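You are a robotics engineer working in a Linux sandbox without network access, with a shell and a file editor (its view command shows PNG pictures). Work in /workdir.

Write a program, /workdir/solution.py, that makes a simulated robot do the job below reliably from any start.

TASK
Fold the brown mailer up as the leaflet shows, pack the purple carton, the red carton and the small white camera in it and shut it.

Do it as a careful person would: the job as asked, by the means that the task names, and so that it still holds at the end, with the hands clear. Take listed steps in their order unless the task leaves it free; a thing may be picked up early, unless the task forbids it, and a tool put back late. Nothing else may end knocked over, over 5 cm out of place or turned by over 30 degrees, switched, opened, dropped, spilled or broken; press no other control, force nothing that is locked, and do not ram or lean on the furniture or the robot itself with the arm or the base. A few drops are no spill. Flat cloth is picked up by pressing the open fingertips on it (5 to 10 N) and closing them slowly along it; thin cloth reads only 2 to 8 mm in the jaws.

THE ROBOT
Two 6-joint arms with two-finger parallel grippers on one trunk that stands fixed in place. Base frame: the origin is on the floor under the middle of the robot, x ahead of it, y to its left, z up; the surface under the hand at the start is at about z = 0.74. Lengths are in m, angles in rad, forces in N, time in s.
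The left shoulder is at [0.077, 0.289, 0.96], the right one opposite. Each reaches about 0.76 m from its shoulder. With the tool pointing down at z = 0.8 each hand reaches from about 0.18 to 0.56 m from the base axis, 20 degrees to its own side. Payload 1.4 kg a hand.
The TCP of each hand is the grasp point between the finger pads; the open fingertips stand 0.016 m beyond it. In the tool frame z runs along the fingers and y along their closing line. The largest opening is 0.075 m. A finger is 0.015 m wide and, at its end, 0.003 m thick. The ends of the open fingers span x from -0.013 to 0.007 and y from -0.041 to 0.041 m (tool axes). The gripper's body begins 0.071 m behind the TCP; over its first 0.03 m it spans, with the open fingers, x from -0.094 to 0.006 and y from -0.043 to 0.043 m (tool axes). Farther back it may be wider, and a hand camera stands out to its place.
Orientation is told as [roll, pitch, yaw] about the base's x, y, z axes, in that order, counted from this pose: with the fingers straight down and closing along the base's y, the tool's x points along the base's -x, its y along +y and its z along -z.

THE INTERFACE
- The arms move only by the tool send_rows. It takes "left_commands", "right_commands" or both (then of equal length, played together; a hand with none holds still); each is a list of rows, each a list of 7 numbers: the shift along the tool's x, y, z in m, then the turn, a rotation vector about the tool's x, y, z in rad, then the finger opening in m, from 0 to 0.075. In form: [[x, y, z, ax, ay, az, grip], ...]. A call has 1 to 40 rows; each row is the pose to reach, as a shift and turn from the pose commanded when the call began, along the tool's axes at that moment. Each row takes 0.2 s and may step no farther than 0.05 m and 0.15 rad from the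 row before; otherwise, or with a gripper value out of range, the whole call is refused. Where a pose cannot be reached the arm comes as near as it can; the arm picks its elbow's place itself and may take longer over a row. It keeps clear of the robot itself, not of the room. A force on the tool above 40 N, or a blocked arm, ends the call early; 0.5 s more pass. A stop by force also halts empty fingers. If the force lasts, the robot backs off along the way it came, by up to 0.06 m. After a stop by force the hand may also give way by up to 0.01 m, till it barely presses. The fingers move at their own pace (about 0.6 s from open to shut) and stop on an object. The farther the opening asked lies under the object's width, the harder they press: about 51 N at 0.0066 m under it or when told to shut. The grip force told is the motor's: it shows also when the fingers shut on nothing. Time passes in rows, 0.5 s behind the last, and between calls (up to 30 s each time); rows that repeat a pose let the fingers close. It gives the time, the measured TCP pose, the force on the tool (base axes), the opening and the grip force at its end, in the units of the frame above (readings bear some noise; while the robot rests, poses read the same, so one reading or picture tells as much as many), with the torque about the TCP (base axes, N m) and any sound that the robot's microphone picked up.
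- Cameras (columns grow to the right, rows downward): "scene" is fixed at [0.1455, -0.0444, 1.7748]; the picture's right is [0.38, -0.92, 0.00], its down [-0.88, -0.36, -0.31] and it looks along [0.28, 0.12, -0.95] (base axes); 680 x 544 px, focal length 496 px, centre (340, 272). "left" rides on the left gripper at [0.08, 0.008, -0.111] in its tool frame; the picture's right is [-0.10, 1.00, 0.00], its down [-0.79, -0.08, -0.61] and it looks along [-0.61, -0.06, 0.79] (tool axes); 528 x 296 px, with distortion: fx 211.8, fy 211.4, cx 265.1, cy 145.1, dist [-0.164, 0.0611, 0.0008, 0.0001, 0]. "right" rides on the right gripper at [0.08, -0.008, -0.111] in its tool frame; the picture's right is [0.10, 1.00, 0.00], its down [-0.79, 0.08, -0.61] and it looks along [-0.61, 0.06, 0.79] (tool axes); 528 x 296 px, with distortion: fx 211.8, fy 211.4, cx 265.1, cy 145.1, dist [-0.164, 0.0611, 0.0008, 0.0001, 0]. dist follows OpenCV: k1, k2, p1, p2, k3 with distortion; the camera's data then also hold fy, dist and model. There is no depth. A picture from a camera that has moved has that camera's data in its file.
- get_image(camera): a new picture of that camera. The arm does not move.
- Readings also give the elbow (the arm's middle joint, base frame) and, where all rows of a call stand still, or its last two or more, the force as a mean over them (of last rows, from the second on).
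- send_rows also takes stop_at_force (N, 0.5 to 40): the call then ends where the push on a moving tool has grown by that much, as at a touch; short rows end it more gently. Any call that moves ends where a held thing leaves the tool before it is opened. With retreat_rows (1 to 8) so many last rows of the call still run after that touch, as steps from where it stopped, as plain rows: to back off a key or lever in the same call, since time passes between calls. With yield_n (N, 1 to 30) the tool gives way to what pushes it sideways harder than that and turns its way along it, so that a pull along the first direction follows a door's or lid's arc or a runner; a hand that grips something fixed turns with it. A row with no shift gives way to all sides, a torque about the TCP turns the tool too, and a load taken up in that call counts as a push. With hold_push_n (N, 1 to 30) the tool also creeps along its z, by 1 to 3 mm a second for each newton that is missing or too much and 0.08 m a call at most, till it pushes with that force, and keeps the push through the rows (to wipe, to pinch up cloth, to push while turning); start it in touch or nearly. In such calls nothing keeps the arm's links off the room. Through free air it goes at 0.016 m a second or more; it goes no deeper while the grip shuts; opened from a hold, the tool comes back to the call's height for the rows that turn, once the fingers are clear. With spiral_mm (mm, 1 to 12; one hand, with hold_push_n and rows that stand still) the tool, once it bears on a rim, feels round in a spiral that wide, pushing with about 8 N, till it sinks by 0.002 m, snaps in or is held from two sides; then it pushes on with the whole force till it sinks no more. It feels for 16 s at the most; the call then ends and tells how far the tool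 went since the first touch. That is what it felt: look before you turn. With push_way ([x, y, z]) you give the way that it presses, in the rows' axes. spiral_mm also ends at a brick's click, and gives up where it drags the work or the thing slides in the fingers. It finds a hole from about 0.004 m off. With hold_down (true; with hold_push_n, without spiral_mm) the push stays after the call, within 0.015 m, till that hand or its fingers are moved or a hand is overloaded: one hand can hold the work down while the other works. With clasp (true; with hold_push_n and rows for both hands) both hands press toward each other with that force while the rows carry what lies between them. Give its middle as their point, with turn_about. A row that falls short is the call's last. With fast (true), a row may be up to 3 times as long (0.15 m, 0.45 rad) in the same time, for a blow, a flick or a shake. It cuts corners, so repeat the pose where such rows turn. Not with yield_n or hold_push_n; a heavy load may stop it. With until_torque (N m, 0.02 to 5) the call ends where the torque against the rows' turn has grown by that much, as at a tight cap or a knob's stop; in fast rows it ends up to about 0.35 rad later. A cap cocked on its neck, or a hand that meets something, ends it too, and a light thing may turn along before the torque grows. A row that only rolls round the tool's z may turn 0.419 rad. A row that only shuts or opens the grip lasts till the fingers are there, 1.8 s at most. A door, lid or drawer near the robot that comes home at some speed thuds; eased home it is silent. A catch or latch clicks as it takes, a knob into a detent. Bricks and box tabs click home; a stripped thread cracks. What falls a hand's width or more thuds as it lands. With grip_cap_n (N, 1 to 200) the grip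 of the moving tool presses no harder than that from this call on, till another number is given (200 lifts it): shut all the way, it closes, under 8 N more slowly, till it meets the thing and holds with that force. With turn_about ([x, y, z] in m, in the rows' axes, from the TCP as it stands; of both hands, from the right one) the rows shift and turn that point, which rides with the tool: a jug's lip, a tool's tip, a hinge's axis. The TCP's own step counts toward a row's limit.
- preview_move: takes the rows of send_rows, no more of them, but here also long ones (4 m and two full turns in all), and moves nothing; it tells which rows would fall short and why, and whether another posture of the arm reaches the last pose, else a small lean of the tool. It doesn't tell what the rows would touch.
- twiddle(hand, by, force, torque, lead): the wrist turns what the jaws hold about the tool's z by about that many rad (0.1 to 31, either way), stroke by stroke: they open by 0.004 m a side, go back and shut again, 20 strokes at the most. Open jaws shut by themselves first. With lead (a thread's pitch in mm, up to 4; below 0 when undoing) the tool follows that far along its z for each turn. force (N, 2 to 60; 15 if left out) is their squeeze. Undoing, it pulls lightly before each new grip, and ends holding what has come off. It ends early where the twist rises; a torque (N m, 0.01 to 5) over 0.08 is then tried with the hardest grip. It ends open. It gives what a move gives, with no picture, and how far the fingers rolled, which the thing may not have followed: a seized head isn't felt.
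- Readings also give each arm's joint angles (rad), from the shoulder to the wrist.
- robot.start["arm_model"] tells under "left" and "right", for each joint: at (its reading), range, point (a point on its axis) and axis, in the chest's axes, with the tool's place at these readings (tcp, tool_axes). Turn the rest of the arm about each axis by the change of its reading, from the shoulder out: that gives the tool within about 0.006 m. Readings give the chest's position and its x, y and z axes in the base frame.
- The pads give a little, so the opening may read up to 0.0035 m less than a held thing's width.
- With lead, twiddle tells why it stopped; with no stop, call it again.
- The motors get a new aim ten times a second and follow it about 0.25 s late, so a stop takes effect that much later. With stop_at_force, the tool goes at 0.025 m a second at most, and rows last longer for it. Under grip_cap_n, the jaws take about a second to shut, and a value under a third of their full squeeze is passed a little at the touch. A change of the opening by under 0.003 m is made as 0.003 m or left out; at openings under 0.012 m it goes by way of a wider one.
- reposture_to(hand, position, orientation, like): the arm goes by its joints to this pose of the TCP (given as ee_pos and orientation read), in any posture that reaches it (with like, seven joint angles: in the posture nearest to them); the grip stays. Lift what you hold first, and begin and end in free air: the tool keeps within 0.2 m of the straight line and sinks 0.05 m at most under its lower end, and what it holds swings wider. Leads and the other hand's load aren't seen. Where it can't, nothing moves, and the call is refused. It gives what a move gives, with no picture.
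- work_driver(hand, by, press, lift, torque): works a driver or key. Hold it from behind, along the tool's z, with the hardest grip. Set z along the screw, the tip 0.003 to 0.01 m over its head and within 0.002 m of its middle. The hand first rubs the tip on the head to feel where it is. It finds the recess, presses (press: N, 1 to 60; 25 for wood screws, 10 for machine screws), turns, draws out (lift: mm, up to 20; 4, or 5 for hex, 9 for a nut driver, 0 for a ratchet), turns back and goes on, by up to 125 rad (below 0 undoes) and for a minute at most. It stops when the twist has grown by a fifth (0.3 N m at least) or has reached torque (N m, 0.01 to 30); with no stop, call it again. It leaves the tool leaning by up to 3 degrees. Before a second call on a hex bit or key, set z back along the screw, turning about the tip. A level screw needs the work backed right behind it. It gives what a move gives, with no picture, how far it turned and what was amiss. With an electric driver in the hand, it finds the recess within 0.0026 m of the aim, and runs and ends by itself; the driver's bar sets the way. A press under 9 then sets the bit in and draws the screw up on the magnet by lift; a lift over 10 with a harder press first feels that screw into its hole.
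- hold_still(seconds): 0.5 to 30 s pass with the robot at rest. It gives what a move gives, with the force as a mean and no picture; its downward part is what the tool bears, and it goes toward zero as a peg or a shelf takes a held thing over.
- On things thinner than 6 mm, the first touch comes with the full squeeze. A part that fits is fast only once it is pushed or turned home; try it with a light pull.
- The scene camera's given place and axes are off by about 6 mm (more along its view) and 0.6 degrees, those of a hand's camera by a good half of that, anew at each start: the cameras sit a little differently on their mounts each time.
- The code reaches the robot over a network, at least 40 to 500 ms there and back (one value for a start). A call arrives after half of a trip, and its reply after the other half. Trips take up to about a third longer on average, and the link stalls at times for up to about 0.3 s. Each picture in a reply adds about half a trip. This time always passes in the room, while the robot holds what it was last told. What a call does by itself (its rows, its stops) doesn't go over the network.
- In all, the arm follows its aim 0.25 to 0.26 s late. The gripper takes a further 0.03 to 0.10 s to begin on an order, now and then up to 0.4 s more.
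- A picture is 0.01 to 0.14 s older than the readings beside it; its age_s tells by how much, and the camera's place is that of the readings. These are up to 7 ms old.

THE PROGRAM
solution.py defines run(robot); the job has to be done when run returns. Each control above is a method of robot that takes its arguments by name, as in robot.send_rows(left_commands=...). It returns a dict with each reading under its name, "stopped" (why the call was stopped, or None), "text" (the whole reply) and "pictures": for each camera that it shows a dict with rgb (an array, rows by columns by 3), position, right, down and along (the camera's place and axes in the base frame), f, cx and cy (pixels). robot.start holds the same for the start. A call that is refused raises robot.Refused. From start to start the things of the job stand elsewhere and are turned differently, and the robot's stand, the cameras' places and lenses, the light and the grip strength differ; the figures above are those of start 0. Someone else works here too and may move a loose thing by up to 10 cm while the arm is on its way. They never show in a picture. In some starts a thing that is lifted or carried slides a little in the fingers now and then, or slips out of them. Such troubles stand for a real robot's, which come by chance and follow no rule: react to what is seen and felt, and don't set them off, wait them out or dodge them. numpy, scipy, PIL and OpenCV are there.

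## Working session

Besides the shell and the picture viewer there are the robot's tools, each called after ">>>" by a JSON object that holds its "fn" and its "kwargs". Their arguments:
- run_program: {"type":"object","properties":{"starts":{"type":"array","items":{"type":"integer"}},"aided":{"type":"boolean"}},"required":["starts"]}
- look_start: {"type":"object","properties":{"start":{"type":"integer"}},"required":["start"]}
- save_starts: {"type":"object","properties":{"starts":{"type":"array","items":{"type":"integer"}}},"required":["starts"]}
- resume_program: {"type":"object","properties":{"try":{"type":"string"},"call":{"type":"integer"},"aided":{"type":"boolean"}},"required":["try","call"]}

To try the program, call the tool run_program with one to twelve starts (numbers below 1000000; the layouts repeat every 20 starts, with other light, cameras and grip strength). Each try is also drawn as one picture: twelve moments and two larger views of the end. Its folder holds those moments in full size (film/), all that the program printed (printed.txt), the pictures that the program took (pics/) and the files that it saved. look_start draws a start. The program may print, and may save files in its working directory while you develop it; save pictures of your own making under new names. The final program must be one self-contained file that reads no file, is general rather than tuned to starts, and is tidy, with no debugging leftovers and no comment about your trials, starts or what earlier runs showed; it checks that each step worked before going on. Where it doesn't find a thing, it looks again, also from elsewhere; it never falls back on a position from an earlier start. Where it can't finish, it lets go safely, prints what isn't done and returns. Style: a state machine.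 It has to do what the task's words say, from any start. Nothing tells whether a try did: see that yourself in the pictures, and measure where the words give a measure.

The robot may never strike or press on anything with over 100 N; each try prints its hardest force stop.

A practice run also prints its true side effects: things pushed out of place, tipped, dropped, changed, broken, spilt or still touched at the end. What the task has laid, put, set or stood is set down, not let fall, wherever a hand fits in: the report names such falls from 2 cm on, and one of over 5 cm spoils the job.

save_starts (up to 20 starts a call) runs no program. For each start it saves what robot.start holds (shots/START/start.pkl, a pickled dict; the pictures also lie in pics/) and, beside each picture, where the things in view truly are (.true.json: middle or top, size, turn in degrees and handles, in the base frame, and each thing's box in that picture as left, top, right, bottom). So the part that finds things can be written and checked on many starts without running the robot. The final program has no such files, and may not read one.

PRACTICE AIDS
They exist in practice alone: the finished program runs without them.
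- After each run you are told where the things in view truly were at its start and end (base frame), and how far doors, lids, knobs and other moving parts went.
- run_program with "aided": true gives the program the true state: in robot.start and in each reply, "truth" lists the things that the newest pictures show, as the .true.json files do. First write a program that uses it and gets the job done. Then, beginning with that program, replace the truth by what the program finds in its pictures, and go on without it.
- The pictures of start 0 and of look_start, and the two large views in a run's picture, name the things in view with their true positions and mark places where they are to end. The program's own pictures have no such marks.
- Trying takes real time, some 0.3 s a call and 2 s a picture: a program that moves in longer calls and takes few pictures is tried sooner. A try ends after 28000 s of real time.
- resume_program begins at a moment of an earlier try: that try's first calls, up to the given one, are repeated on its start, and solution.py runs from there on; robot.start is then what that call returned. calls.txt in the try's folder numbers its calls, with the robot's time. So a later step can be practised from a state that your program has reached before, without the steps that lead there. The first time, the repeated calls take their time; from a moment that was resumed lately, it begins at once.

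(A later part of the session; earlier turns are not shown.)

```bash
cd /workdir && cat src/a_base.py src/b_arms.py src/c_model.py
```

```text
from typing import NamedTuple, Sequence

import cv2
import numpy as np
from scipy.ndimage import map_coordinates
from scipy.optimize import least_squares
from scipy.spatial.transform import Rotation

DEG = np.pi / 180
MM = 0.001
TABLE = 0.74
SIDES = {"left": 1, "right": -1}
DOWN = np.diag([-1.0, 1.0, -1.0])       # tool axes with the fingers straight down
JOINTS = [0, 1, 3, 4, 5, 6]             # the readings list a dummy joint at index 2


class Trouble(Exception):
    """A step did not work out."""


# ---------------------------------------------------------------- geometry

def rot(vector):
    return cv2.Rodrigues(np.asarray(vector, float))[0]


def rotvec(matrix):
    return Rotation.from_matrix(matrix).as_rotvec()


def rot_z(angle):
    return rot([0, 0, angle])


def unit(vector):
    vector = np.asarray(vector, float)
    return vector / np.linalg.norm(vector)


def pose(position=(0, 0, 0), axes=np.eye(3)):
    matrix = np.eye(4)
    matrix[:3, :3], matrix[:3, 3] = axes, position
    return matrix


def nudge(six):
    """The pose made of a shift and a rotation vector."""
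    return pose(six[:3], rot(six[3:]))


def gap(a, b):
    """Shift and turn from pose a to pose b, in a's axes."""
    return np.r_[a[:3, :3].T @ (b[:3, 3] - a[:3, 3]), rotvec(a[:3, :3].T @ b[:3, :3])]


def inverse(a):
    return pose(-a[:3, :3].T @ a[:3, 3], a[:3, :3].T)


def carry(a, points):
    return np.asarray(points, float) @ a[:3, :3].T + a[:3, 3]


def read_pose(reply, side):
    axes = Rotation.from_euler("xyz", reply[side + "_orientation"]).as_matrix() @ DOWN
    return pose(reply[side + "_ee_pos"], axes)


class Chain:
    """Kinematics of one arm."""

    def __init__(self, model, chest):
        self.at = np.array(model["at"])[JOINTS]
        self.range = np.array(model["range"])[JOINTS]
        self.points = np.array(model["point"])[JOINTS] + chest
        self.axes = np.array([unit(model["axis"][j]) for j in JOINTS])
        u, _, v = np.linalg.svd(np.array(model["tool_axes"]).T)
        self.tool = pose(np.array(model["tcp"]) + chest, u @ v)

    def links(self, q):
        frame, frames = np.eye(4), []
        for point, axis, angle in zip(self.points, self.axes, q - self.at):
            turn = rot(axis * angle)
            frame = frame @ pose(point - turn @ point, turn)
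            frames.append(frame)
        return np.array(frames)

    def forward(self, q):
        return self.links(q)[-1] @ self.tool

    def jacobian(self, q):
        frames = self.links(q)
        tool = frames[-1] @ self.tool
        axes = np.einsum("nij,nj->ni", frames[:, :3, :3], self.axes)
        points = np.einsum("nij,nj->ni", frames[:, :3, :3], self.points) + frames[:, :3, 3]
        return tool, np.vstack([np.cross(axes, tool[:3, 3] - points).T, axes.T])

    def solve(self, target, q):
        """Joint angles for a tool pose, found from q on; None if there are none."""
        q = np.array(q, float)
        for _ in range(60):
            tool, jac = self.jacobian(q)
            error = np.r_[target[:3, 3] - tool[:3, 3], tool[:3, :3] @ gap(tool, target)[3:]]
            if np.linalg.norm(error) < 1e-4:
                return q
            step = np.linalg.solve(jac.T @ jac + 1e-5 * np.eye(6), jac.T @ error)
            q += step * min(1, 0.4 / np.abs(step).max())
        return None

    def margin(self, q):
        return np.minimum(q - self.range[:, 0], self.range[:, 1] - q).min()


# ---------------------------------------------------------------- arms

FRICTION = np.array([0.005, 0.014, 0.010, 0.008, 0.008, 0.009])     # a motor trails its command by this
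PLAY = np.array([0.0026, 0.0005, 0.0007, 0.0019, 0.0024, 0.0017])   # and the joint its motor by this
STIFFNESS = np.array([80, 80, 80, 10, 10, 10]) / 1.1                # of the joints, in N m per rad


class Hand:
    """One arm, with what is known of the errors in its readings and of its friction."""

    def __init__(self, side, start):
        self.side, self.sign = side, SIDES[side]
        self.chain = Chain(start["arm_model"][side], np.array([0, 0, 0.96]))
        self.offset = np.zeros(6)       # true joint angles less their readings
        self.mount = np.zeros(6)        # error of the camera's given place
        self.heading = np.zeros(6)      # the way each joint last moved
        self.grip = 0.075
        self.push = np.zeros(6)         # the force and torque that the tool is told to exert
        self.read(start)
        self.command, self.aim = self.told, self.joints

    def read(self, reply):
        self.told = read_pose(reply, self.side)
        self.joints = np.array(reply[self.side + "_joint angles"])[JOINTS]
        self.force = np.array(reply[self.side + "_ft_force"])
        self.width = reply[self.side + "_grip_width"]

    def restart(self):
        """The command is now where the hand stands."""
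        self.command, self.aim, self.heading, self.push = self.told, self.joints, np.zeros(6), np.zeros(6)

    def bend(self, joints, heading):
        """What play, and the hand's weight on the wrist, add to the motors' angles."""
        frames = self.chain.links(joints)
        weight_at = 0.55 * carry(frames[4], self.chain.points[5]) + 0.45 * carry(frames[5] @ self.chain.tool, [-0.03, 0, -0.1])
        lever = weight_at - carry(frames[3], self.chain.points[3])
        torque = np.cross(lever, [0, 0, -15.0]) @ frames[3, :3, :3] @ self.chain.axes[3]
        return np.array([0, 0, 0, 0.011 * torque, 0, 0]) - PLAY * heading

    def true(self, joints, heading):
        return self.chain.forward(joints + self.bend(joints, heading) + self.offset)

    @property
    def pose(self):
        return self.true(self.joints, self.heading)

    @property
    def goal(self):
        return self.true(self.aim, self.heading)

    def plan(self, targets):
        """Joint aims and commands for way points; a command leads its aim by the friction and the push."""
        heading, steps = self.heading, []
        before = self.aim + self.bend(self.aim, heading) + self.offset
        for target, opening, push in targets:
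            q = self.chain.solve(target, before)
            if q is None or self.chain.margin(q - self.offset) < 0.04:
                raise Trouble(f"the {self.side} hand cannot reach {target[:3, 3].round(3)}")
            heading = np.clip(heading + (q - before) / 0.002, -1, 1)
            aim, before = q - self.offset - self.bend(q, heading), q
            torque = self.chain.jacobian(q)[1].T @ push
            steps.append((aim, heading, self.chain.forward(aim + FRICTION * heading + torque / STIFFNESS), opening, push))
        return steps


class Arms:
    """Moves the hands along true poses in the base frame."""

    def __init__(self, robot):
        self.robot = robot
        self.hands = {side: Hand(side, robot.start) for side in SIDES}
        self.reply = robot.start

    def take(self, reply):
        self.reply = reply
        for hand in self.hands.values():
            hand.read(reply)
        return reply

    def anchor(self, hand):
        """Make the commanded pose a known one. The hand must be in free air."""
        here = hand.told
        angles = Rotation.from_matrix(here[:3, :3] @ DOWN).as_euler("xyz")
        self.take(self.robot.reposture_to(hand=hand.side, position=here[:3, 3].tolist(), orientation=angles.tolist()))
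        hand.restart()
        hand.command = here

    def move(self, paths, speed=0.2, rest=0, tries=3, **options):
        """paths: hand -> list of (pose, opening, push). Returns why the move was stopped, or None."""
        legs = max(len(path) for path in paths.values())
        last = {hand: (hand.goal, hand.grip, hand.push) for hand in paths}
        rows = {hand: [] for hand in paths}
        for leg in range(legs):
            ends = {hand: path[min(leg, len(path) - 1)] for hand, path in paths.items()}
            spans = {hand: gap(last[hand][0], ends[hand][0]) for hand in paths}
            count = max(max(np.linalg.norm(span[:3]) / (0.2 * speed), np.linalg.norm(span[3:]) / min(0.13, 1.5 * speed))
                        for span in spans.values())
            count = max(count, *(np.linalg.norm(ends[hand][2] - last[hand][2]) / 4 for hand in paths))
            count = max(1, int(np.ceil(count - 0.02)))
            for hand, span in spans.items():
                start, opening, push = last[hand]
                rows[hand] += [(start @ nudge(span * f), opening + f * (ends[hand][1] - opening), push + f * (ends[hand][2] - push))
                               for f in np.arange(1, count + 1) / count]
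            last = ends
        plans = self.within_limits({hand: hand.plan(path) for hand, path in rows.items()})
        plans = {hand: plan + plan[-1:] * rest for hand, plan in plans.items()}
        for first in range(0, len(next(iter(plans.values()))), 40):
            commands = {}
            for hand, plan in plans.items():
                part = plan[first:first + 40]
                commands[hand.side + "_commands"] = [[*gap(hand.command, step[2]).tolist(), float(np.clip(step[3], 0, 0.075))]
                                                     for step in part]
                hand.aim, hand.heading, hand.command, hand.grip, hand.push = part[-1]
            reply = self.take(self.robot.send_rows(**commands, **options))
            stopped = reply["stopped"] or next((f"{key}: {reply[key]}" for key in reply if "out of reach" in key), None)
            if stopped:
                for hand in self.hands.values() if reply["stopped"] else plans:
                    hand.restart()
                if "left the tool" in stopped and tries > 1:       # card that gives way in the jaws is taken for a loss
                    return self.move({hand: path[-1:] for hand, path in paths.items()}, speed, rest, tries - 1, **options)
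                return stopped
        return None

    def look(self, camera):
        return View(self.robot.get_image(camera=camera)["pictures"][camera], self.hands.get(camera))

    @staticmethod
    def within_limits(plans):
        """Split the rows that step farther than a row may."""
        result = {hand: [] for hand in plans}
        before = {hand: hand.command for hand in plans}
        for steps in zip(*plans.values()):
            spans = [gap(before[hand], step[2]) for hand, step in zip(plans, steps)]
            count = 1 + int(max(max(np.linalg.norm(s[:3]) / 0.049, np.linalg.norm(s[3:]) / 0.148) for s in spans))
            for hand, (aim, heading, command, *others), span in zip(plans, steps, spans):
                result[hand] += [(aim, heading, before[hand] @ nudge(span * (i + 1) / count), *others) for i in range(count)]
                before[hand] = command
        return result


# ---------------------------------------------------------------- the mailer

CARD = 2.6      # thickness; the mailer's measures are in mm


def corner(centre, radius, first, last):
    return [(centre[0] + radius * np.cos(a), centre[1] + radius * np.sin(a)) for a in np.radians(np.linspace(first, last, 5))]


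def cut_panels():
    """The flat blank: u runs towards the lid, v to the left.

    Each panel has its parent, a point and the axis of its crease, and an outline that starts with the crease.
    """
    panels = {
        "base": (None, (0, 0), (0, 0), [(-61.5, -103.5), (61.5, -103.5), (61.5, 103.5), (-61.5, 103.5)]),
        "front": ("base", (-61.5, 0), (0, 1),
                  [(-61.5, -99.7), (-61.5, 99.7), (-132, 99.7), *corner((-132, 0), 10, 90, -90), (-132, -99.7)]),
        "back": ("base", (61.5, 0), (0, -1), [(61.5, 99.7), (61.5, -99.7), (132.5, -99.7), (132.5, 99.7)]),
        "lid": ("back", (132.5, 0), (0, -1), [(132.5, 92), (132.5, -92), (252, -92), (252, 92)]),
        "tuck": ("lid", (252, 0), (0, -1),
                 [(252, 88), (252, -88), *corner((297, -68), 20, -90, 0), *corner((297, 68), 20, 0, 90)]),
    }
    for side, sign in SIDES.items():
        for name, parent, crease, outline in [
            ("front ear", "front", 99.7, [(-130.5, 99.7), (-64.5, 99.7), (-64.5, 156), (-116, 156), (-130.5, 130)]),
            ("back ear", "back", 99.7, [(64.5, 99.7), (130.5, 99.7), (130.5, 130), (116, 156), (64.5, 156)]),
            ("outer", "base", 103.5, [(-61.5, 103.5), (61.5, 103.5), (61.5, 174.5), (-61.5, 174.5)]),
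            ("top", side + " outer", 174.5, [(-58, 174.5), (58, 174.5), (58, 181.5), (-58, 181.5)]),
            ("inner", side + " top", 181.5, [(-58, 181.5), (58, 181.5), (56, 250), (-56, 250)]),
            ("wing", "lid", 92, [(134, 92), (245, 92), (225, 153), (187, 153), (168, 143), (152, 128), (140, 111)]),
        ]:
            outline = [(u, sign * v) for u, v in outline]
            if sign < 0:
                outline = outline[1::-1] + outline[:1:-1]
            panels[f"{side} {name}"] = (parent, (0, sign * crease), (sign, 0), outline)
    return {name: (parent, np.array([*point, CARD / 2]) * MM, np.array([*axis, 0.0]), np.array(outline) * MM)
            for name, (parent, point, axis, outline) in panels.items()}


PANELS = cut_panels()


def panel_frames(base, angles):
    """For each panel, the pose that takes it from its place in the flat blank to the base frame."""
    frames = {"base": base}
    for name, (parent, point, axis, _) in PANELS.items():
        if parent:
            turn = rot(axis * angles.get(name, 0.0) * DEG)
            frames[name] = frames[parent] @ pose(point - turn @ point, turn)
    return frames


def on_table(x, y, yaw):
    return pose([x, y, TABLE], rot_z(yaw))
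```

```bash
cd /workdir && cat src/e_cell.py src/f_steps.py
```

```text
# ---------------------------------------------------------------- the work place

def tool_axes(sign, ahead, inward, yaw):
    """Fingers turned by yaw about the vertical, then tilted to point ahead and inward; mirrored if sign is -1."""
    return rot(np.array([-sign * inward, -ahead, 0]) * DEG) @ rot_z(sign * yaw * DEG) @ DOWN


class Way(NamedTuple):
    """A way point, told for the left side in mm, degrees and N."""

    tip: Sequence                   # the middle between the fingertips, or the end of one finger's pad
    angles: Sequence                # ahead, inward, yaw
    opening: float = 0
    finger: int = 0                 # 1 or -1: which finger the tip is
    push: Sequence = (0, 0, 0)
    grip: float = None              # the opening asked for, where the jaws are to squeeze
    bear: Sequence = (0, 0, 0)      # where the push is to act, from the tip

    def up(self, height):
        return self._replace(tip=np.add(self.tip, (0, 0, height)))

    def within(self, frame, sign):
        """Tool pose, opening and wrench in the base frame."""
        axes = tool_axes(sign, *self.angles)
        lever = axes @ [0, sign * self.finger * self.opening / 2, 16] * MM
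        point, force, bear = np.array([self.tip, self.push, self.bear], float) * [1, sign, 1]
        wrench = np.array([force, np.cross(lever + bear * MM, force)]) @ frame[:3, :3].T
        return frame @ pose(point * MM - lever, axes), (self.opening if self.grip is None else self.grip) * MM, wrench.ravel()


def stance(frame, sign, *way):
    return Way(*way).within(frame, sign)


ROOM = on_table(0, 0, 0)
SURVEY = [((20, 130, 150), (0, 0, 0)), ((100, 140, 50), (0, 20, -70)), ((100, 140, 50), (0, 42, -70)),
          ((40, 120, 70), (11, 4, 45)), ((-10, 110, 90), (13, 15, -20))]


class Cell:
    """The robot, the mailer and what is known of them."""

    def __init__(self, robot):
        self.arms = Arms(robot)
        self.left, self.right = self.arms.hands["left"], self.arms.hands["right"]
        self.both = (self.left, self.right)
        self.box = None
        self.angles = {}

    def survey(self):
        """Find the flat blank and calibrate the hands on it."""
        for hand in self.both:
            self.arms.anchor(hand)
        self.arms.move({hand: [stance(ROOM, hand.sign, (330, 130, 200), (0, 0, 0), 75)] for hand in self.both})
        sightings, frame = [], None
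        for tip, angles in [(None, None)] + SURVEY:
            if tip:
                self.arms.move({hand: [stance(frame, hand.sign, tip, angles, 75)] for hand in self.both})
            views = [self.arms.look(hand.side) for hand in self.both]
            for view in views:
                guess = self.box if self.box is not None else search_blank(view)[0]
                place, spread, count = fit_to_blank(view, guess)
                if count > 90:
                    sightings.append((view, place, spread))
            if self.box is None:
                self.box = search_blank(views[0])[0]
            self.box = calibrate(self.both, sightings, self.box)
            if frame is None:
                frame = on_table(0.33, np.clip(self.box[1, 3], -0.03, 0.08), 0)
        self.sightings = sightings

    def go(self, ways, speed=0.2, frame=None, **options):
        """Move hands along way points: tuples of stance()'s arguments, each told for the hand's own side."""
        frame = self.box if frame is None else frame
        frames = frame if isinstance(frame, dict) else dict.fromkeys(ways, frame)
        paths = {hand: [stance(frames[hand], hand.sign, *point) for point in points] for hand, points in ways.items()}
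        return self.arms.move(paths, speed, **options)

    def note(self, tag):
        pass


# ---------------------------------------------------------------- folding

GRIP, LIGHT = 12, 5
PRESS = 22      # N with which one hand holds the mailer down
AHEAD, OUT, UP = np.eye(3)


def resistance(angle, length):
    """Torque in N mm that folds a crease of this length, in mm, to an angle."""
    return 1.4 * length * min(angle + 10, 0.44 * angle + 24) * DEG


def on_panel(name, point, **angles):
    """Where a point of the flat blank is once it is folded, in mm."""
    frames = panel_frames(np.eye(4), {key.replace("_", " "): angle for key, angle in angles.items()})
    return carry(frames[name], np.array([*point, CARD / 2]) * MM) / MM


class Flap:
    """A flap that lies on the table, told for the left side; crease is the point of it next to the working finger."""

    def __init__(self, crease, outward, reach, length, aside):
        self.crease, self.outward = np.array([*crease, 0.0]), outward
        self.reach, self.length, self.aside = reach, length, aside
        self.finger = 1 if outward[1] else -1

    def along(self, angle):
        return self.outward * np.cos(angle * DEG) + UP * np.sin(angle * DEG)

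    def onward(self, angle):
        return self.along(angle + 90)

    def spot(self, angle, radius, crease=None):
        """A point on the flap's outer face."""
        crease = self.crease + UP * CARD / 2 if crease is None else crease
        return crease + self.along(angle) * radius - self.onward(angle) * CARD / 2

    def tilt(self, lead, share=0):
        """The tool's angles with a pad facing the flap; lead tilts the fingertip towards the crease."""
        aside = np.interp(share, (0, 1), self.aside)
        return (aside, lead, 0) if self.finger > 0 else (lead, aside, -90)

    def contact(self, angle, radius, force, crease=None):
        """Way point that bears on the flap: the pad under its edge at first, later the fingertip on its face."""
        share = min(1, angle / 100)
        lead = 10 + 18 * share
        under = self.spot(angle, self.reach, crease) - UP * min(16, 0.013 * self.reach * angle)
        tip = under + np.clip((angle - 45) / 40, 0, 1) * (self.spot(angle, radius, crease) - under)
        slope = min(90 - angle, lead + 22)
        push = self.along(180 - slope) * force / np.sin((slope + angle) * DEG)
        return Way(tip + 2 * UP, self.tilt(lead, min(1, 1.5 * share)), 60 - 38 * share, self.finger, push)


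FRONT_WALL = Flap((-61.5, 55), -AHEAD, 70.5, 200, (12, 30))
BACK_EAR = Flap((90, 99.7), OUT, 56.3, 66, (20, 20))
INNER_WALL = Flap((-10, 181.5), OUT, 68.5, 116, (12, 22))


class Folder(Cell):
    def pin(self, hand, u, v, angles):
        """Hold the mailer's bottom down with the closed fingers."""
        self.go({hand: [((u, v + 40, 120), angles), ((u, v, 60), angles), ((u, v, 14), angles)]})
        self.press(hand, Way((u, v, 4), angles))

    def hover(self, hand, u=20, v=130, opening=0):
        return {hand: [((u, v, 130), (10, 15, 0), opening)]}

    def press(self, hand, way):
        self.go({hand: [way]}, 0.06)
        self.hold(hand, way._replace(push=-PRESS * UP))

    def hold(self, hand, way):
        self.pinned, self.pinned_at = (hand, way), self.box
        self.go({hand: [way]}, 0.06)

    def unpin(self, *then):
        hand, hold = self.pinned
        eased = hold._replace(push=(0, 0, 0))
        self.go({hand: [eased, eased.up(25), *then]}, frame=self.pinned_at)

    def work(self, hand, points, speed, brace=0.55, **options):
        """Move one hand while the other, which holds the mailer, pushes back."""
        holder, hold = self.pinned
        counter = [hold._replace(push=np.add(hold.push, brace * np.multiply(Way(*point).push, (-1, 1, 0)))) for point in points]
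        return self.go({hand: points, holder: counter}, speed, {hand: self.box, holder: self.pinned_at}, **options)

    def where(self, hand, finger=0):
        """Where a fingertip is on the mailer, told for the left side in mm."""
        return carry(inverse(self.box) @ hand.pose, [0, hand.sign * finger * hand.width / 2, 0.016]) / MM * [1, hand.sign, 1]

    def slide(self, target):
        """Draw the mailer over the table to a pose, with the fingertips of both hands."""
        start, u = self.box, np.clip(350 - (self.box[0, 3] + target[0, 3]) / 2 / MM, -45, 50)
        touch = Way((u, 62, 4), (0, 28, 0), push=-7 * UP)
        self.go({hand: [touch._replace(push=(0, 0, 0)).up(height) for height in (70, 10)] for hand in self.both})
        self.go({hand: [touch._replace(push=(0, 0, 0)), touch] for hand in self.both}, 0.06)

        def fingertips():
            return np.array([carry(hand.pose, [0, 0, 0.016]) for hand in self.both])

        held = carry(inverse(start), fingertips())
        for _ in range(3):
            misses = carry(target, held) - fingertips()
            if np.linalg.norm(misses[:, :2], axis=1).max() < 0.005:
                break
            drags = [3.2 * miss / max(np.linalg.norm(miss), 0.008) @ target[:3, :3] * (1, hand.sign, 0) for hand, miss in zip(self.both, misses)]
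            for frame in (self.box, target):
                self.go({hand: [touch._replace(push=touch.push + drag)] for hand, drag in zip(self.both, drags)}, 0.08, frame)
            (left, right), (from_left, from_right) = fingertips(), held
            yaw = np.arctan2(*(left - right)[1::-1]) - np.arctan2(*(from_left - from_right)[1::-1])
            self.box = on_table(*((left + right) / 2 - rot_z(yaw) @ held.mean(axis=0))[:2], yaw)
        eased = [Way(self.where(hand), touch.angles) for hand in self.both]
        self.go({hand: [way._replace(push=touch.push), way, way.up(60)] for hand, way in zip(self.both, eased)}, 0.12)

    def abut(self, hand, flap, span, force):
        """Slide a pad over the table up to a flat flap's edge."""
        edge = flap.spot(0, flap.reach) + 2.5 * UP
        landing = Way(edge + 9 * flap.outward, flap.tilt(7), span, flap.finger)
        self.go({hand: [landing.up(40), landing.up(10)]})
        self.work(hand, [landing, landing._replace(push=-3 * UP)], 0.06)
        abutting = landing._replace(tip=edge, push=-3 * UP - force * flap.outward)
        self.work(hand, [abutting], 0.03)
        self.trace(hand, ['edge'], abutting, 0)
        return landing, abutting

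    def flick(self, hand, flap):
        """Raise a small flat flap by the friction of a pad on its edge."""
        landing, abutting = self.abut(hand, flap, 50, 5)
        lifted = abutting._replace(tip=flap.spot(34, flap.reach) + 2 * UP, push=-4 * flap.along(24))
        self.work(hand, [lifted], 0.2)
        self.trace(hand, ['lifted'], lifted, 0)
        self.go({hand: [landing.up(36)]})

    def prise(self, hand, flap):
        """Raise a flat flap: one finger stands at its crease, the other grips its edge and is rocked up."""
        span, shut = 75, 50
        pivot = flap.spot(0, flap.reach + 7 - span) + (CARD + 1.5) * UP

        def rocked(lead, press=0, grip=None):
            return Way(pivot, flap.tilt(lead), span if grip is None else span - 6, -flap.finger, -press * UP, grip)

        outside = Way(flap.spot(0, flap.reach + 7) + 2 * UP, flap.tilt(7), span, flap.finger)
        self.go({hand: [outside.up(40), outside.up(10)]})
        self.go({hand: [outside, outside._replace(push=-12 * UP)]}, 0.06)
        table = self.where(hand, flap.finger)[2]
        self.go({hand: [outside.up(4), rocked(-3).up(3), rocked(-3), rocked(-3, 18)]}, 0.06)
        touch = (self.where(hand, -flap.finger)[2] - table) / span / DEG + 0.4
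        held = 0
        for _ in range(4):
            self.go({hand: [rocked(touch, 18)]}, 0.03)
            self.go({hand: [rocked(touch, 18)._replace(grip=shut)] + [rocked(touch - 1, 18)._replace(grip=shut)]}, grip_cap_n=12)
            width = hand.width / MM
            print('touch %.1f' % touch, self.tip(hand, flap.finger), self.tip(hand, -flap.finger), width, self.news())
            if width < shut + 3:
                touch += 1.2
                self.go({hand: [rocked(-6)._replace(grip=shut).up(3), rocked(-6).up(5), rocked(-3), rocked(-3, 18)]})
                continue
            rock = -22 - 7 * held
            self.go({hand: [rocked(rock, 18, shut)]})
            held += hand.width / MM > shut + 3
            print('  rocked', self.tip(hand, flap.finger), self.tip(hand, -flap.finger), hand.width, self.news())
            free = [rocked(rock, 0, shut).up(1), rocked(rock).up(5), rocked(-8).up(6)]
            if held == 2:
                break
            pivot = pivot - flap.outward * np.clip(flap.reach - 1.5 - width, -3, 6)
            self.go({hand: free + [rocked(-4).up(3)]})
            self.go({hand: [rocked(-3), rocked(-3, 18)]}, 0.06)
        self.go({hand: [rocked(-29, 0, shut).up(1), rocked(-29).up(6), rocked(-20).up(16), rocked(0).up(45)]})
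        return held > 0

    def get_under(self, hand, flap):
        outside = Way(flap.spot(0, flap.reach + 9), flap.tilt(9), 60, flap.finger)
        self.go({hand: [outside.up(45), outside.up(12)]})
        self.go({hand: [outside.up(2)]}, 0.04)

    def drive(self, hand, way, steps, speed=0.08, **options):
        """Follow way(step, extra force), which gives a way point and its direction; the extra force makes up for lag."""
        extra = 0
        for first in range(0, len(steps), 2):
            points, directions = zip(*(way(step, extra) for step in steps[first:first + 2]))
            self.work(hand, points, speed, **options)
            lag = (points[-1].tip - self.where(hand, points[-1].finger)) @ directions[-1]
            extra = np.clip(extra + 0.15 * np.clip(lag, -10, 15), -2, 5)
            self.trace(hand, steps[first:first + 2], points[-1], extra)
        return lag

    def turn_over(self, hand, flap, last, force):
        """Fold a raised flap over to an angle, from which it springs back to about a right angle."""
        radius = flap.reach - 14

        def way(angle, extra):
            return flap.contact(angle, radius, resistance(angle, flap.length) / (radius + 4) + extra), flap.onward(angle)

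        self.get_under(hand, flap)
        self.drive(hand, way, np.linspace(12, last, round(last / 28) * 2))
        self.work(hand, [flap.contact(last, radius, force)], 0.08, rest=12)
        self.note("over*")
        clear = flap.contact(70, radius, 0)
        self.work(hand, [flap.contact(angle, radius, 0) for angle in np.linspace(last, 70, 5)[1:]]
                  + [clear._replace(tip=clear.tip + 8 * flap.outward + 40 * UP)], 0.14)

    def fold_front_ear(self, hand, wall=81):
        """Pinch a front ear from above and turn it right round, so that it springs back to about a right angle."""

        def hold(angle, opening, wall):
            return Way(on_panel("left front ear", (-110, 139), front=wall, left_front_ear=angle), (6, 0, min(64, 90 - angle)), opening)

        self.go({hand: [hold(0, 36, wall).up(60), hold(0, 36, wall)]})
        self.work(hand, [hold(20, 0, wall + 3)], 0.05, grip_cap_n=20, rest=1)
        self.trace(hand, ['grip'], hold(20, 0, wall + 3), 0)
        self.work(hand, [hold(angle, 0, 85) for angle in (*range(40, 161, 20), 168)], 0.2, rest=10)
        self.note("ear*")
        self.work(hand, [hold(angle, 0, 85) for angle in (130, 100)] + [hold(88, 24, 85), hold(88, 24, 85).up(55)], 0.2)

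    def raise_back_wall(self, hand):
        """Pull the back wall up by its ear, and stay there to hold it. The ear ends turned out, clear of the front one."""

        def hold(angle, extra=0.0, opening=0):
            splay = np.interp(angle, (50, 88), (0, 15))
            point = on_panel("left back ear", (114, 143), back=angle, left_back_ear=90 - splay)
            onward = np.cross(point - (61.5, point[1], CARD / 2), OUT)
            force = (resistance(angle, 200) + 100) / np.linalg.norm(onward) * (angle > 0) + extra
            slip = np.clip(angle - 45, 0, 50) / 50 * np.array([4, 0, -8])      # the ear pivots above the fingertips
            ahead = np.interp(angle, (0, 90), (10, 34))
            angles = (ahead * np.cos(splay * DEG), ahead * np.sin(splay * DEG), -splay)
            return Way(point + slip, angles, opening, 0, force * unit(onward)), unit(onward)

        self.go({hand: [hold(0, 0, 36)[0].up(70), hold(0, 0, 36)[0].up(2)]})
        self.work(hand, [hold(0)[0].up(2)], 0.1, grip_cap_n=GRIP, rest=1)
        self.trace(hand, ['gripped'], hold(0)[0], 0)
        self.drive(hand, hold, (8, 20, 35, 50, 65, 78, 88, 96))
        held = hold(96)[0]._replace(push=(1, 0, -12))
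        self.work(hand, [held], 0.1, 0, rest=3)
        self.trace(hand, ['pressed'], held, 0)
        self.go({hand: [held]}, grip_cap_n=200, rest=1)
        return held

    def clamp_ears(self, hand):
        """Pinch both ears of one side at once and draw them down, which sets the front wall upright.

        Jaws that stand askew kink the front ear, so that a light grip takes hold of that one.
        """

        def at(u, z, push=0, opening=0, skew=5):
            return Way((u, 99.7 - (70 - u) * np.tan(skew * DEG), z), (22, 0, skew), opening, 0, (0.3 * push, 0, -push))

        across = at(-4, 28, opening=36)
        self.go({hand: [across.up(90), across.up(12)]})
        self.go({hand: [across]}, 0.06)
        self.work(hand, [at(-4, 28)], 0.1, 0, grip_cap_n=LIGHT, rest=1)
        self.trace(hand, ['across'], across, 0)
        for way in (at(0, 20, 6), at(4, 12, 11), at(4, 9, 13)):
            self.work(hand, [way], 0.05, 0, rest=1)
            self.trace(hand, ['down'], way, 0)
        self.work(hand, [way], 0.05, 0, grip_cap_n=200, rest=1)
        self.trace(hand, ['hard'], way, 0)
        return at(2, 9, skew=3)._replace(push=(1.5, -1.5, -17))

    def leave_ear(self, hand, held):
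        """Let go of the back ear, and turn it in again on the way out."""
        here = Way(self.where(hand), held.angles, 16)
        self.go({hand: [here, here._replace(tip=(24, 108, 54))]}, 0.1)
        self.go({hand: [((26, 82, 52), (30, 0, 10), 16, 0, (0, -1, 0))] * 2 + [((26, 96, 56), (30, 0, 0), 30), ((10, 98, 105), (30, 0, 0), 30)]}, 0.1)

    def roll_side(self, hand):
        """Raise a side flap, roll its inner wall over the ears and pinch it home."""
        flap, radius = INNER_WALL, 54
        u = flap.crease[0]

        def crease(outer, roll):
            return np.array([u, 103.5, CARD / 2]) + 71 * flap.along(outer) + 7 * flap.along(outer + roll / 2)

        def lift(angle, extra):
            outer = np.interp(angle, (10, 25, 50, 105), (0, 6, 16, 60))
            return flap.contact(angle, 60, 0.5 + angle / 100 + extra, crease(outer, angle - outer)), flap.onward(angle)

        def straddle(angle, extra=0.0):
            """The inner fingertip bears on the inner wall; the outer one comes to back the outer wall."""
            outer, lead, opening, inward, down = (np.interp(angle, (43, 62, 96, 123, 145, 172, 200, 230, 270), row) for row in (
                (26, 40, 67, 85, 87, 88, 89, 90, 90), (33, 33, 33, 33, 33, 27, 17, 8, 0), (0, 0, 30, 55, 72, 70, 61, 42, 10),
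                (0.5, 1.0, 1.6, 1.5, 1.0, 0.5, 0.5, 1.5, 2.7), (-0.5, -0.3, 0.2, 1.2, 2, 2.7, 3, 2.5, 0)))
            tip = flap.contact(angle, radius, 0, crease(outer, angle - outer)).tip + 3 * OUT * (angle < 130) - 2 * UP
            direction = flap.onward(min(angle, 190))
            return Way(tip, (22, lead, 0), opening, -1, -inward * OUT - down * UP + extra * direction), direction

        self.get_under(hand, flap)
        self.drive(hand, lift, np.linspace(12, 105, 8))
        self.work(hand, [lift(angle, -1)[0] for angle in (80, 55)] + [((u, 245, z), (22, 15, 0), 45, 1) for z in (80, 112)], 0.14, grip_cap_n=200)
        self.note("raised*")
        self.work(hand, [((u, 243, 112), (22, 22, 0), opening) for opening in (20, 0)] + [((u, 240, 72), (22, 30, 0), 0)], 0.14)
        self.drive(hand, straddle, (45, 62, 80, 96, 110, 123, 135, 147, 160, 172))
        self.note("flat*")
        self.drive(hand, straddle, (186, 200, 215, 230))
        self.note("half*")
        for angle in (243, 252, 260, 266, 270):
            self.work(hand, [straddle(angle)[0]], 0.08)
            self.trace(hand, [angle], straddle(angle)[0], 0)
        self.note("down*")
```

```bash
cd /workdir && cat dev/e22.py dev/e27.py dev/e26.py dev/dbg.py dev/mk.sh
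```

```text
SETUP=dict(box=(.369,.002,-2)); TRACE=True; VIEWS=((200,35),); FIRST=0; STOP='side1'; FROM=None
def stages(c):
    h,o=c.both[::-1] if FIRST else c.both
    def start():
        c.begin(); c.go({**c.hover(h),**c.hover(o)}); c.truth('left','right')
    def slide():
        c.slide(on_table(.385,c.box[1,3],0)); b=c.box; c.note('slid'); c.refresh(); print('belief err',gap(c.box,b)[[0,1,5]]*[1000,1000,57.3])
    def be(h):
        c.go({h:[((20,160,120),(15,7,0),50,1),((80,165,90),(20,7,0),50,1)]})
        for i in range(3):
            c.flick(h,BACK_EAR); c.note('set')
            if c.tr[h.side+' back ear']['now']>3: break
        c.turn_over(h,BACK_EAR,170,3.5); c.note('rest*'); c.refresh()
    def front():
        c.pin(o,0,15,(0,45,0)); c.go({h:[((-110,105,90),(4,16,-90),75,-1)]})
        assert c.prise(h,FRONT_WALL)
        c.note('set'); c.refresh(); c.turn_over(h,FRONT_WALL,138,10); c.note('rest'); c.refresh()
    def fe1():
        c.go({h:[((-80,120,130),(15,15,-50),30),((-70,145,120),(6,0,0),36)]}); c.fold_front_ear(h); c.note('rest*'); c.refresh()
    def fe2():
        c.go(c.hover(h)); c.unpin(((0,40,100),(0,35,0)),*c.hover(o)[o])
        c.pin(h,20,50,(0,22,0)); c.go({o:[((-70,145,120),(6,0,0),36)]}); c.fold_front_ear(o); c.note('rest*'); c.refresh()
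    def preset():
        if c.rep and FROM=='preset': c.pin(h,20,50,(0,22,0)); c.go({o:[((60,150,120),(15,10,0),36)]})
        def pre(x):
            c.go({x:[((0,170,120),(12,7,0),75,1),((-10,250,80),(12,7,0),75,1)]}); assert c.prise(x,INNER_WALL); c.note('set'); c.refresh()
        pre(o); c.go(c.hover(o,20,170)); c.unpin(*c.hover(h,0,150)[h]); c.pin(o,20,50,(0,22,0)); pre(h)
        c.go(c.hover(h,0,170)); c.unpin(*c.hover(o,40,150)[o])
    def back():
        c.go({h:[((5,70,110),(10,20,-50)),((5,30,90),(12,25,-90)),((0,20,14),(14,32,-90))]}); c.press(h,Way((0,20,4),(14,32,-90)))
        c.go({o:[((100,110,110),(10,0,0),36)]}); c.held=tuple(c.raise_back_wall(o))
        c.unpin(((-10,60,90),(14,30,-90)),((-20,115,118),(20,15,-55),40)); c.pinned=o,Way(*c.held); c.pinned_at=c.box; c.note('held*'); c.refresh()
    def clamp():
        c.truth('scene','left','right')
        held=c.pinned[1]; c.hold(h,c.clamp_ears(h)); c.note('clamped*'); c.refresh()
        c.leave_ear(o,held); c.note('free*'); assert c.rep or min(c.tr['front wall']['now'],c.tr['back wall']['now'],c.tr[o.side+' back ear']['now'])>86
    def side(o,h):
        c.refresh(); c.go({o:[((-10,160,120),(24,7,0),60,1),((-10,250,80),(15,7,0),60,1)]}); c.roll_side(o)
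    return dict(start=start,slide=slide,front=front,fe1=fe1,be1=lambda:be(h),fe2=fe2,be2=lambda:be(o),preset=preset,back=back,clamp=clamp,side1=lambda:side(o,h))
def run(robot):
    c=Dev(robot); on=not (c.at or FROM)
    if FROM: c.begin()
    for name,f in stages(c).items():
        if name==FROM: on=True
        if on:
            print('--',name)
            try: f()
            except AssertionError: print('FAILED'); return
            c.ck(name)
        if name==c.at: on=True; c.truth('left','right')
        if name==STOP: break
def chain(outer, top, inner, radius):
    flap=INNER_WALL
    return flap.spot(outer+top+inner, radius, np.array([-10, 103.5, CARD / 2]) + 71 * flap.along(outer) + 7 * flap.along(outer + top))
def roll2(self, hand):
    flap = INNER_WALL
    u = flap.crease[0]
    def lift(angle, extra):
        outer = np.interp(angle, (10, 25, 50, 105), (0, 6, 16, 60))
        crease = np.array([u, 103.5, CARD / 2]) + 71 * flap.along(outer) + 7 * flap.along(outer + (angle - outer) / 3)
        return flap.contact(angle, 60, 0.5 + angle / 100 + extra, crease), flap.onward(angle)
    self.get_under(hand, flap)
    self.drive(hand, lift, np.linspace(12, 105, 8))
    self.work(hand, [lift(angle, -1)[0] for angle in (80, 55)] + [((u, 245, z), (22, 15, 0), 45, 1) for z in (80, 112)], 0.14, grip_cap_n=200)
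    self.work(hand, [((u, 243, 112), (22, 22, 0), opening) for opening in (20, 0)] + [((u, 240, 72), (22, 30, 0), 0)], 0.14)
    self.ck('raised')
ROLL=np.array([
 # angle outer top radius lead opening in down
 (45, 28, 1, 54, 33, 0, .5, -.5),
 (62, 42, 2, 54, 33, 0, 1, -.3),
 (80, 56, 4, 48, 36, 0, 1.3, 0),
 (100, 73, 6, 30, 36, 0, 1.6, .3),
 (118, 88, 7, 18, 33, 0, 2.2, .8),
 (135, 90, 15, 18, 27, 0, 4.5, 4),
 (150, 90, 29, 18, 18, 20, 4, 5.5),
 (165, 90, 44, 18, 10, 40, 3, 6.5),
 (190, 90, 68, 18, 5, 40, 1.5, 7),
 (210, 90, 88, 20, 3, 28, 1, 7),
 (225, 90, 95, 25, 2, 25, 0, 7),
 (240, 90, 95, 36, 0, 26, -1, 5),
 (252, 90, 95, 54, 0, 25, -2, 3),
 (270, 90, 80, 54, 0, 10, -3, 3)])
def way(angle, extra=0.0):
    outer, top, radius, lead, opening, inward, down = (np.interp(angle, ROLL[:,0], row) for row in ROLL.T[1:])
    onward=INNER_WALL.onward(min(angle,190))
    tip = chain(outer, top, angle-outer-top, radius) + 3 * OUT * np.interp(angle,(130,180),(1,0))
    return Way(tip, (22, lead, 0), opening, -1, -inward * OUT - down * UP + extra * onward), onward
def run(robot):
    c=Dev(robot); h,o=c.both; c.truth('left','right'); c.refresh()
    if c.at=='clamp':
        c.go({o:[((-10,160,120),(24,7,0),60,1),((-10,250,80),(15,7,0),60,1)]}); roll2(c,o); c.truth('left','right')
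    c.drive(o, way, (45,62,80,90,100,109,118,126,130,135,142,150,157,165,178,190,200,210,218,225)); c.ck('top'); c.note('top')
    if c.tr[o.side+' wall top']['now']<60: return
    for a in (232,240,246,252,257,262,266,270):
        c.work(o,[way(a)[0]],.06,rest=1); c.trace(o,[a],way(a)[0],0)
    c.ck('shut'); c.note('shut')
    for w in (16,34): c.mv(o,[((-10,100,22),(22,0,0),w)],rest=2)
def run(robot):
    c=Dev(robot); h,o=c.both; c.truth('left','right')
    def mv(v,z,f,tag,w=0,inw=0,a=42,u=24,lead=0,**k):
        Cell.go(c,{o:[((u,v,z),(a,lead,0),w or 9.6,0,(0,-inw,-f),w,(-62,0,55))]},.05,**k); c.live(); r=c.arms.reply
        print(tag,'%.0f'%r['t'],'tip',np.round(c.where(o),1),'F',o.force,'w%.1f'%(o.width*1000),r['right_finger_force'],r['stopped'],{k: v for k, v in r.items() if not (k.startswith(('left_', 'right_', 'chest', 'left joints', 'right joints')) or k in ('text', 't', 'truth', 'pictures', 'stopped', 'stops so far'))},[round(c.tr[k]['now'],1) for k in ('right outer wall','right wall top','right inner wall')])
    for w in (10.5,13.6):
        mv(100,25,0,'pinch',w,grip_cap_n=200,rest=2)
        mv(100,20,20,'down',w,rest=1)
        for i in range(4): mv(100,19,29,'wait',w,rest=9)
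        mv(100,24,0,'ease',w,rest=1)
    mv(100,30,0,'open30',30,rest=2)
    c.note('y')


# ---------------------------------------------------------------- development only
import builtins, pickle, time
np.set_printoptions(precision=4, suppress=True, linewidth=200)
_LOG = open('out.txt', 'w')
def print(*a): builtins.print(*a, file=_LOG, flush=True)
def tool(az, tilt, yaw):
    return rot(np.array([np.sin(az * DEG), -np.cos(az * DEG), 0]) * tilt * DEG) @ rot_z(yaw * DEG) @ DOWN
VIEWS = ((170, 25), (90, 10)); QUIET = False; TRACE = False
RESUME = None
class Counted:
    def __init__(s, robot): s._r = robot; s.n = 0; s.start = robot.start; s.Refused = robot.Refused
    def __getattr__(s, k):
        f = getattr(s._r, k)
        def call(**a): s.n += 1; return f(**a)
        return call
class Dev(Folder):
    def __init__(s, robot):
        s.rep = type(robot).__name__ == 'Rep'; s.tr = {}; s.tbox = None; s.at = None
        if not s.rep: robot = Counted(robot)
        if RESUME and not s.rep: robot.start = dict(robot.start, **RESUME['start']); robot.n = RESUME['n']
        super().__init__(robot); s.robot = robot
        if RESUME and not s.rep:
            s.at = RESUME['name']; s.__dict__.update(RESUME['cell'])
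            for h in s.both: h.__dict__.update(RESUME[h.side]); h.push = np.r_[h.push, 0, 0, 0][:6]
            s.__dict__.setdefault('pinned_at', s.box)
            if isinstance(getattr(s, 'pinned', None), tuple): s.pinned = (s.arms.hands[s.pinned[0]], Way(*(s.pinned[1] if len(s.pinned) == 2 else s.pinned[1:])))
    def ck(s, name):
        if s.rep: return
        plain = lambda v: isinstance(v, (np.ndarray, dict, float, int, str, type(None)))
        st = dict(name=name, n=s.robot.n, start={k: v for k, v in {**s.robot.start, **s.arms.reply}.items() if k not in ('pictures', 'text')}, cell={k: v for k, v in s.__dict__.items() if plain(v) and k not in ('at', 'rep')})
        if getattr(s, 'pinned', None): st['cell']['pinned'] = (s.pinned[0].side, tuple(s.pinned[1]))
        for h in s.both: st[h.side] = {k: v for k, v in h.__dict__.items() if plain(v)}
        pickle.dump(st, open(f'ck_{name}.pkl', 'wb')); print('CK', name, s.robot.n, 't=%.0f' % s.arms.reply['t'])
    def begin(s):
        if s.rep: s.box = s.robot.base()
        else:
            s.survey(); s.truth('left', 'right'); s.tbox = s.truebox(); s.box0 = s.box
    def truebox(s):
        m = s.tr['brown mailer']; yaw = (m['yaw'] + 90) * DEG
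        return on_table(*m['centre'][:2], yaw)
    def refresh(s):
        if s.rep: B = s.robot.base(); s.box = on_table(B[0, 3], B[1, 3], rotvec(B[:3, :3])[2])
        else: s.box = s.box0 @ inverse(s.tbox) @ s.truebox()
    def truth(s, *cams, tag='', views=()):
        if s.rep:
            print(tag, s.robot.report())
            if views: s.robot.snap(*views, tag=tag)
            s.tr = {k: dict(now=v) for k, v in s.robot.angles().items()}; return s.tr
        seen = {}
        for c in cams or ('scene', 'left', 'right'):
            r = s.robot.get_image(camera=c)
            for t in r.get('truth') or []: seen[t['name'].replace('brown mailer ', '')] = t
        sh = lambda n: n.replace('left ', 'l').replace('right ', 'r').replace('front ear', 'FE').replace('back ear', 'BE')
        m = seen.get('brown mailer', {})
        if tag or s.changed(seen): print(tag, '   box', m.get('centre'), m.get('yaw'), m.get('tilt'), ' '.join('%s=%.0f' % (sh(k), t['now']) for k, t in seen.items() if abs(t.get('now', 0) - s.tr.get(k, {}).get('now', 0)) >= 1))
        s.tr.update(seen); return s.tr
    def note(s, tag):
        if s.rep and QUIET and tag[:4] != 'rest': return
        s.truth(tag=tag, views=VIEWS if '*' in tag else ())
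    def go(s, ways, speed=0.2, frame=None, say=False, **opts):
        st = super().go(ways, speed, frame, **opts); r = s.arms.reply; f = s.box if frame is None or isinstance(frame, dict) else frame
        extra = {k: v for k, v in r.items() if not (k.startswith(('left_', 'right_', 'chest', 'left joints', 'right joints')) or k in ('text', 't', 'truth', 'pictures', 'stopped', 'stops so far'))}
        if st or extra: print('   **', (st or '')[:80], extra)
        for h, v in ways.items():
            w = Way(*v[-1]); sg = h.sign
            p = carry(inverse(f) @ h.pose, np.array([0, sg * w[3] * h.width / 2, .016])) * 1000 * [1, sg, 1]
            if say or (np.linalg.norm(p - w[0]) > 12 and not (len(ways) > 1 and h is getattr(s, 'pinned', [0])[0]) and not TRACE): print('  %.0f' % r['t'], h.side[0], 'cmd', np.round(w[0]), 'err', np.round(p - w[0], 1), 'F', np.round(f[:3, :3].T @ h.force * [1, sg, 1], 1), 'w %.1f' % (h.width * 1000))
        return st
    def trace(s, h, steps, w, extra):
        if TRACE: print('   ', steps[-1] if isinstance(steps[-1], str) else round(steps[-1]), 'err', np.round(s.where(h, w[3]) - w[0], 1), 'x%.1f w%.1f' % (extra, h.width * 1000), s.news())
    def dump(s, *names):
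        B = inverse(s.truebox())
        for n in names:
            t = s.tr[n]; print('     ', n, np.round(carry(B, t['centre']) * 1000, 1), {k: v for k, v in t.items() if k not in ('name', 'box', 'centre')})
    def changed(s, seen): return any(abs(t.get('now', 0) - s.tr.get(k, {}).get('now', 0)) >= 1 for k, t in seen.items())
    def tip(s, h, finger=0): return np.round(carry(inverse(s.box) @ h.pose, [0, h.sign * finger * h.width / 2, .016]) * 1000 * [1, h.sign, 1], 1)
    def news(s):
        if s.rep: return s.robot.report()
        now = dict(x.split('=') for x in s.live().replace('lid wing', 'W').replace('left', 'l').split(' ') if '=' in x); m = s.tr.get('brown mailer', {}); now['box'] = '%s,%s,%s' % (m['centre'][0], m['centre'][1], m['yaw']) if m else ''
        old = getattr(s, 'old', {}); s.old = {**old, **now}
        return ' '.join(f'{k}={v}' for k, v in now.items() if old.get(k) != v)
    def live(s):
        if s.rep: return s.robot.report()
        sh = lambda n: n.replace('brown mailer ', '').replace('left ', 'l').replace('right ', 'r').replace('front ear', 'FE').replace('back ear', 'BE').replace(' wall', '')
        T = s.arms.reply.get('truth') or []; m = [t for t in T if t['name'] == 'brown mailer']
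        for t in T: s.tr[t['name'].replace('brown mailer ', '')] = t
        return ' '.join('%s=%.0f' % (sh(t['name']), t['now']) for t in T if abs(t.get('now', 0)) >= 1) + ''.join(' box %s %s t%s' % (t['centre'], t['yaw'], t['tilt']) for t in m)
    def mv(s, h, pts, speed=.1, tag='', **o):
        st = Cell.go(s, {h: pts}, speed, **o); w = Way(*pts[-1])
        print(tag, np.round(w[0]), 'err', np.round(s.tip(h, w[3]) - w[0], 1), 'F', h.force * [1, h.sign, 1], 'w%.0f' % (h.width * 1000), s.live(), (st or '')[:90], *[v for k, v in s.arms.reply.items() if 'sound' in k or 'heard' in k]); return st
#!/bin/bash
# dev/mk.sh [-r RUNNUMBER CHECKPOINT] EXP...
cd /workdir; R=""
if [ "$1" = -r ]; then R=$(python3 -c "
import pickle,base64,glob,sys,zlib
f=glob.glob('runs/$2_*/ck_$3.pkl')[0]; b=open(f,'rb').read()
print('import base64,zlib; RESUME=pickle.loads(zlib.decompress(base64.b64decode(%r)))'%base64.b64encode(zlib.compress(b)).decode()); print('resume try',f.split('/')[1],'call',pickle.loads(b)['n'],file=sys.stderr)"); shift 3; fi
(cat src/[a-y]_*.py dev/dbg.py; echo "$R"; cat $(for e in "$@"; do echo dev/$e.py; done)) > solution.py; python3 -m py_compile solution.py
```

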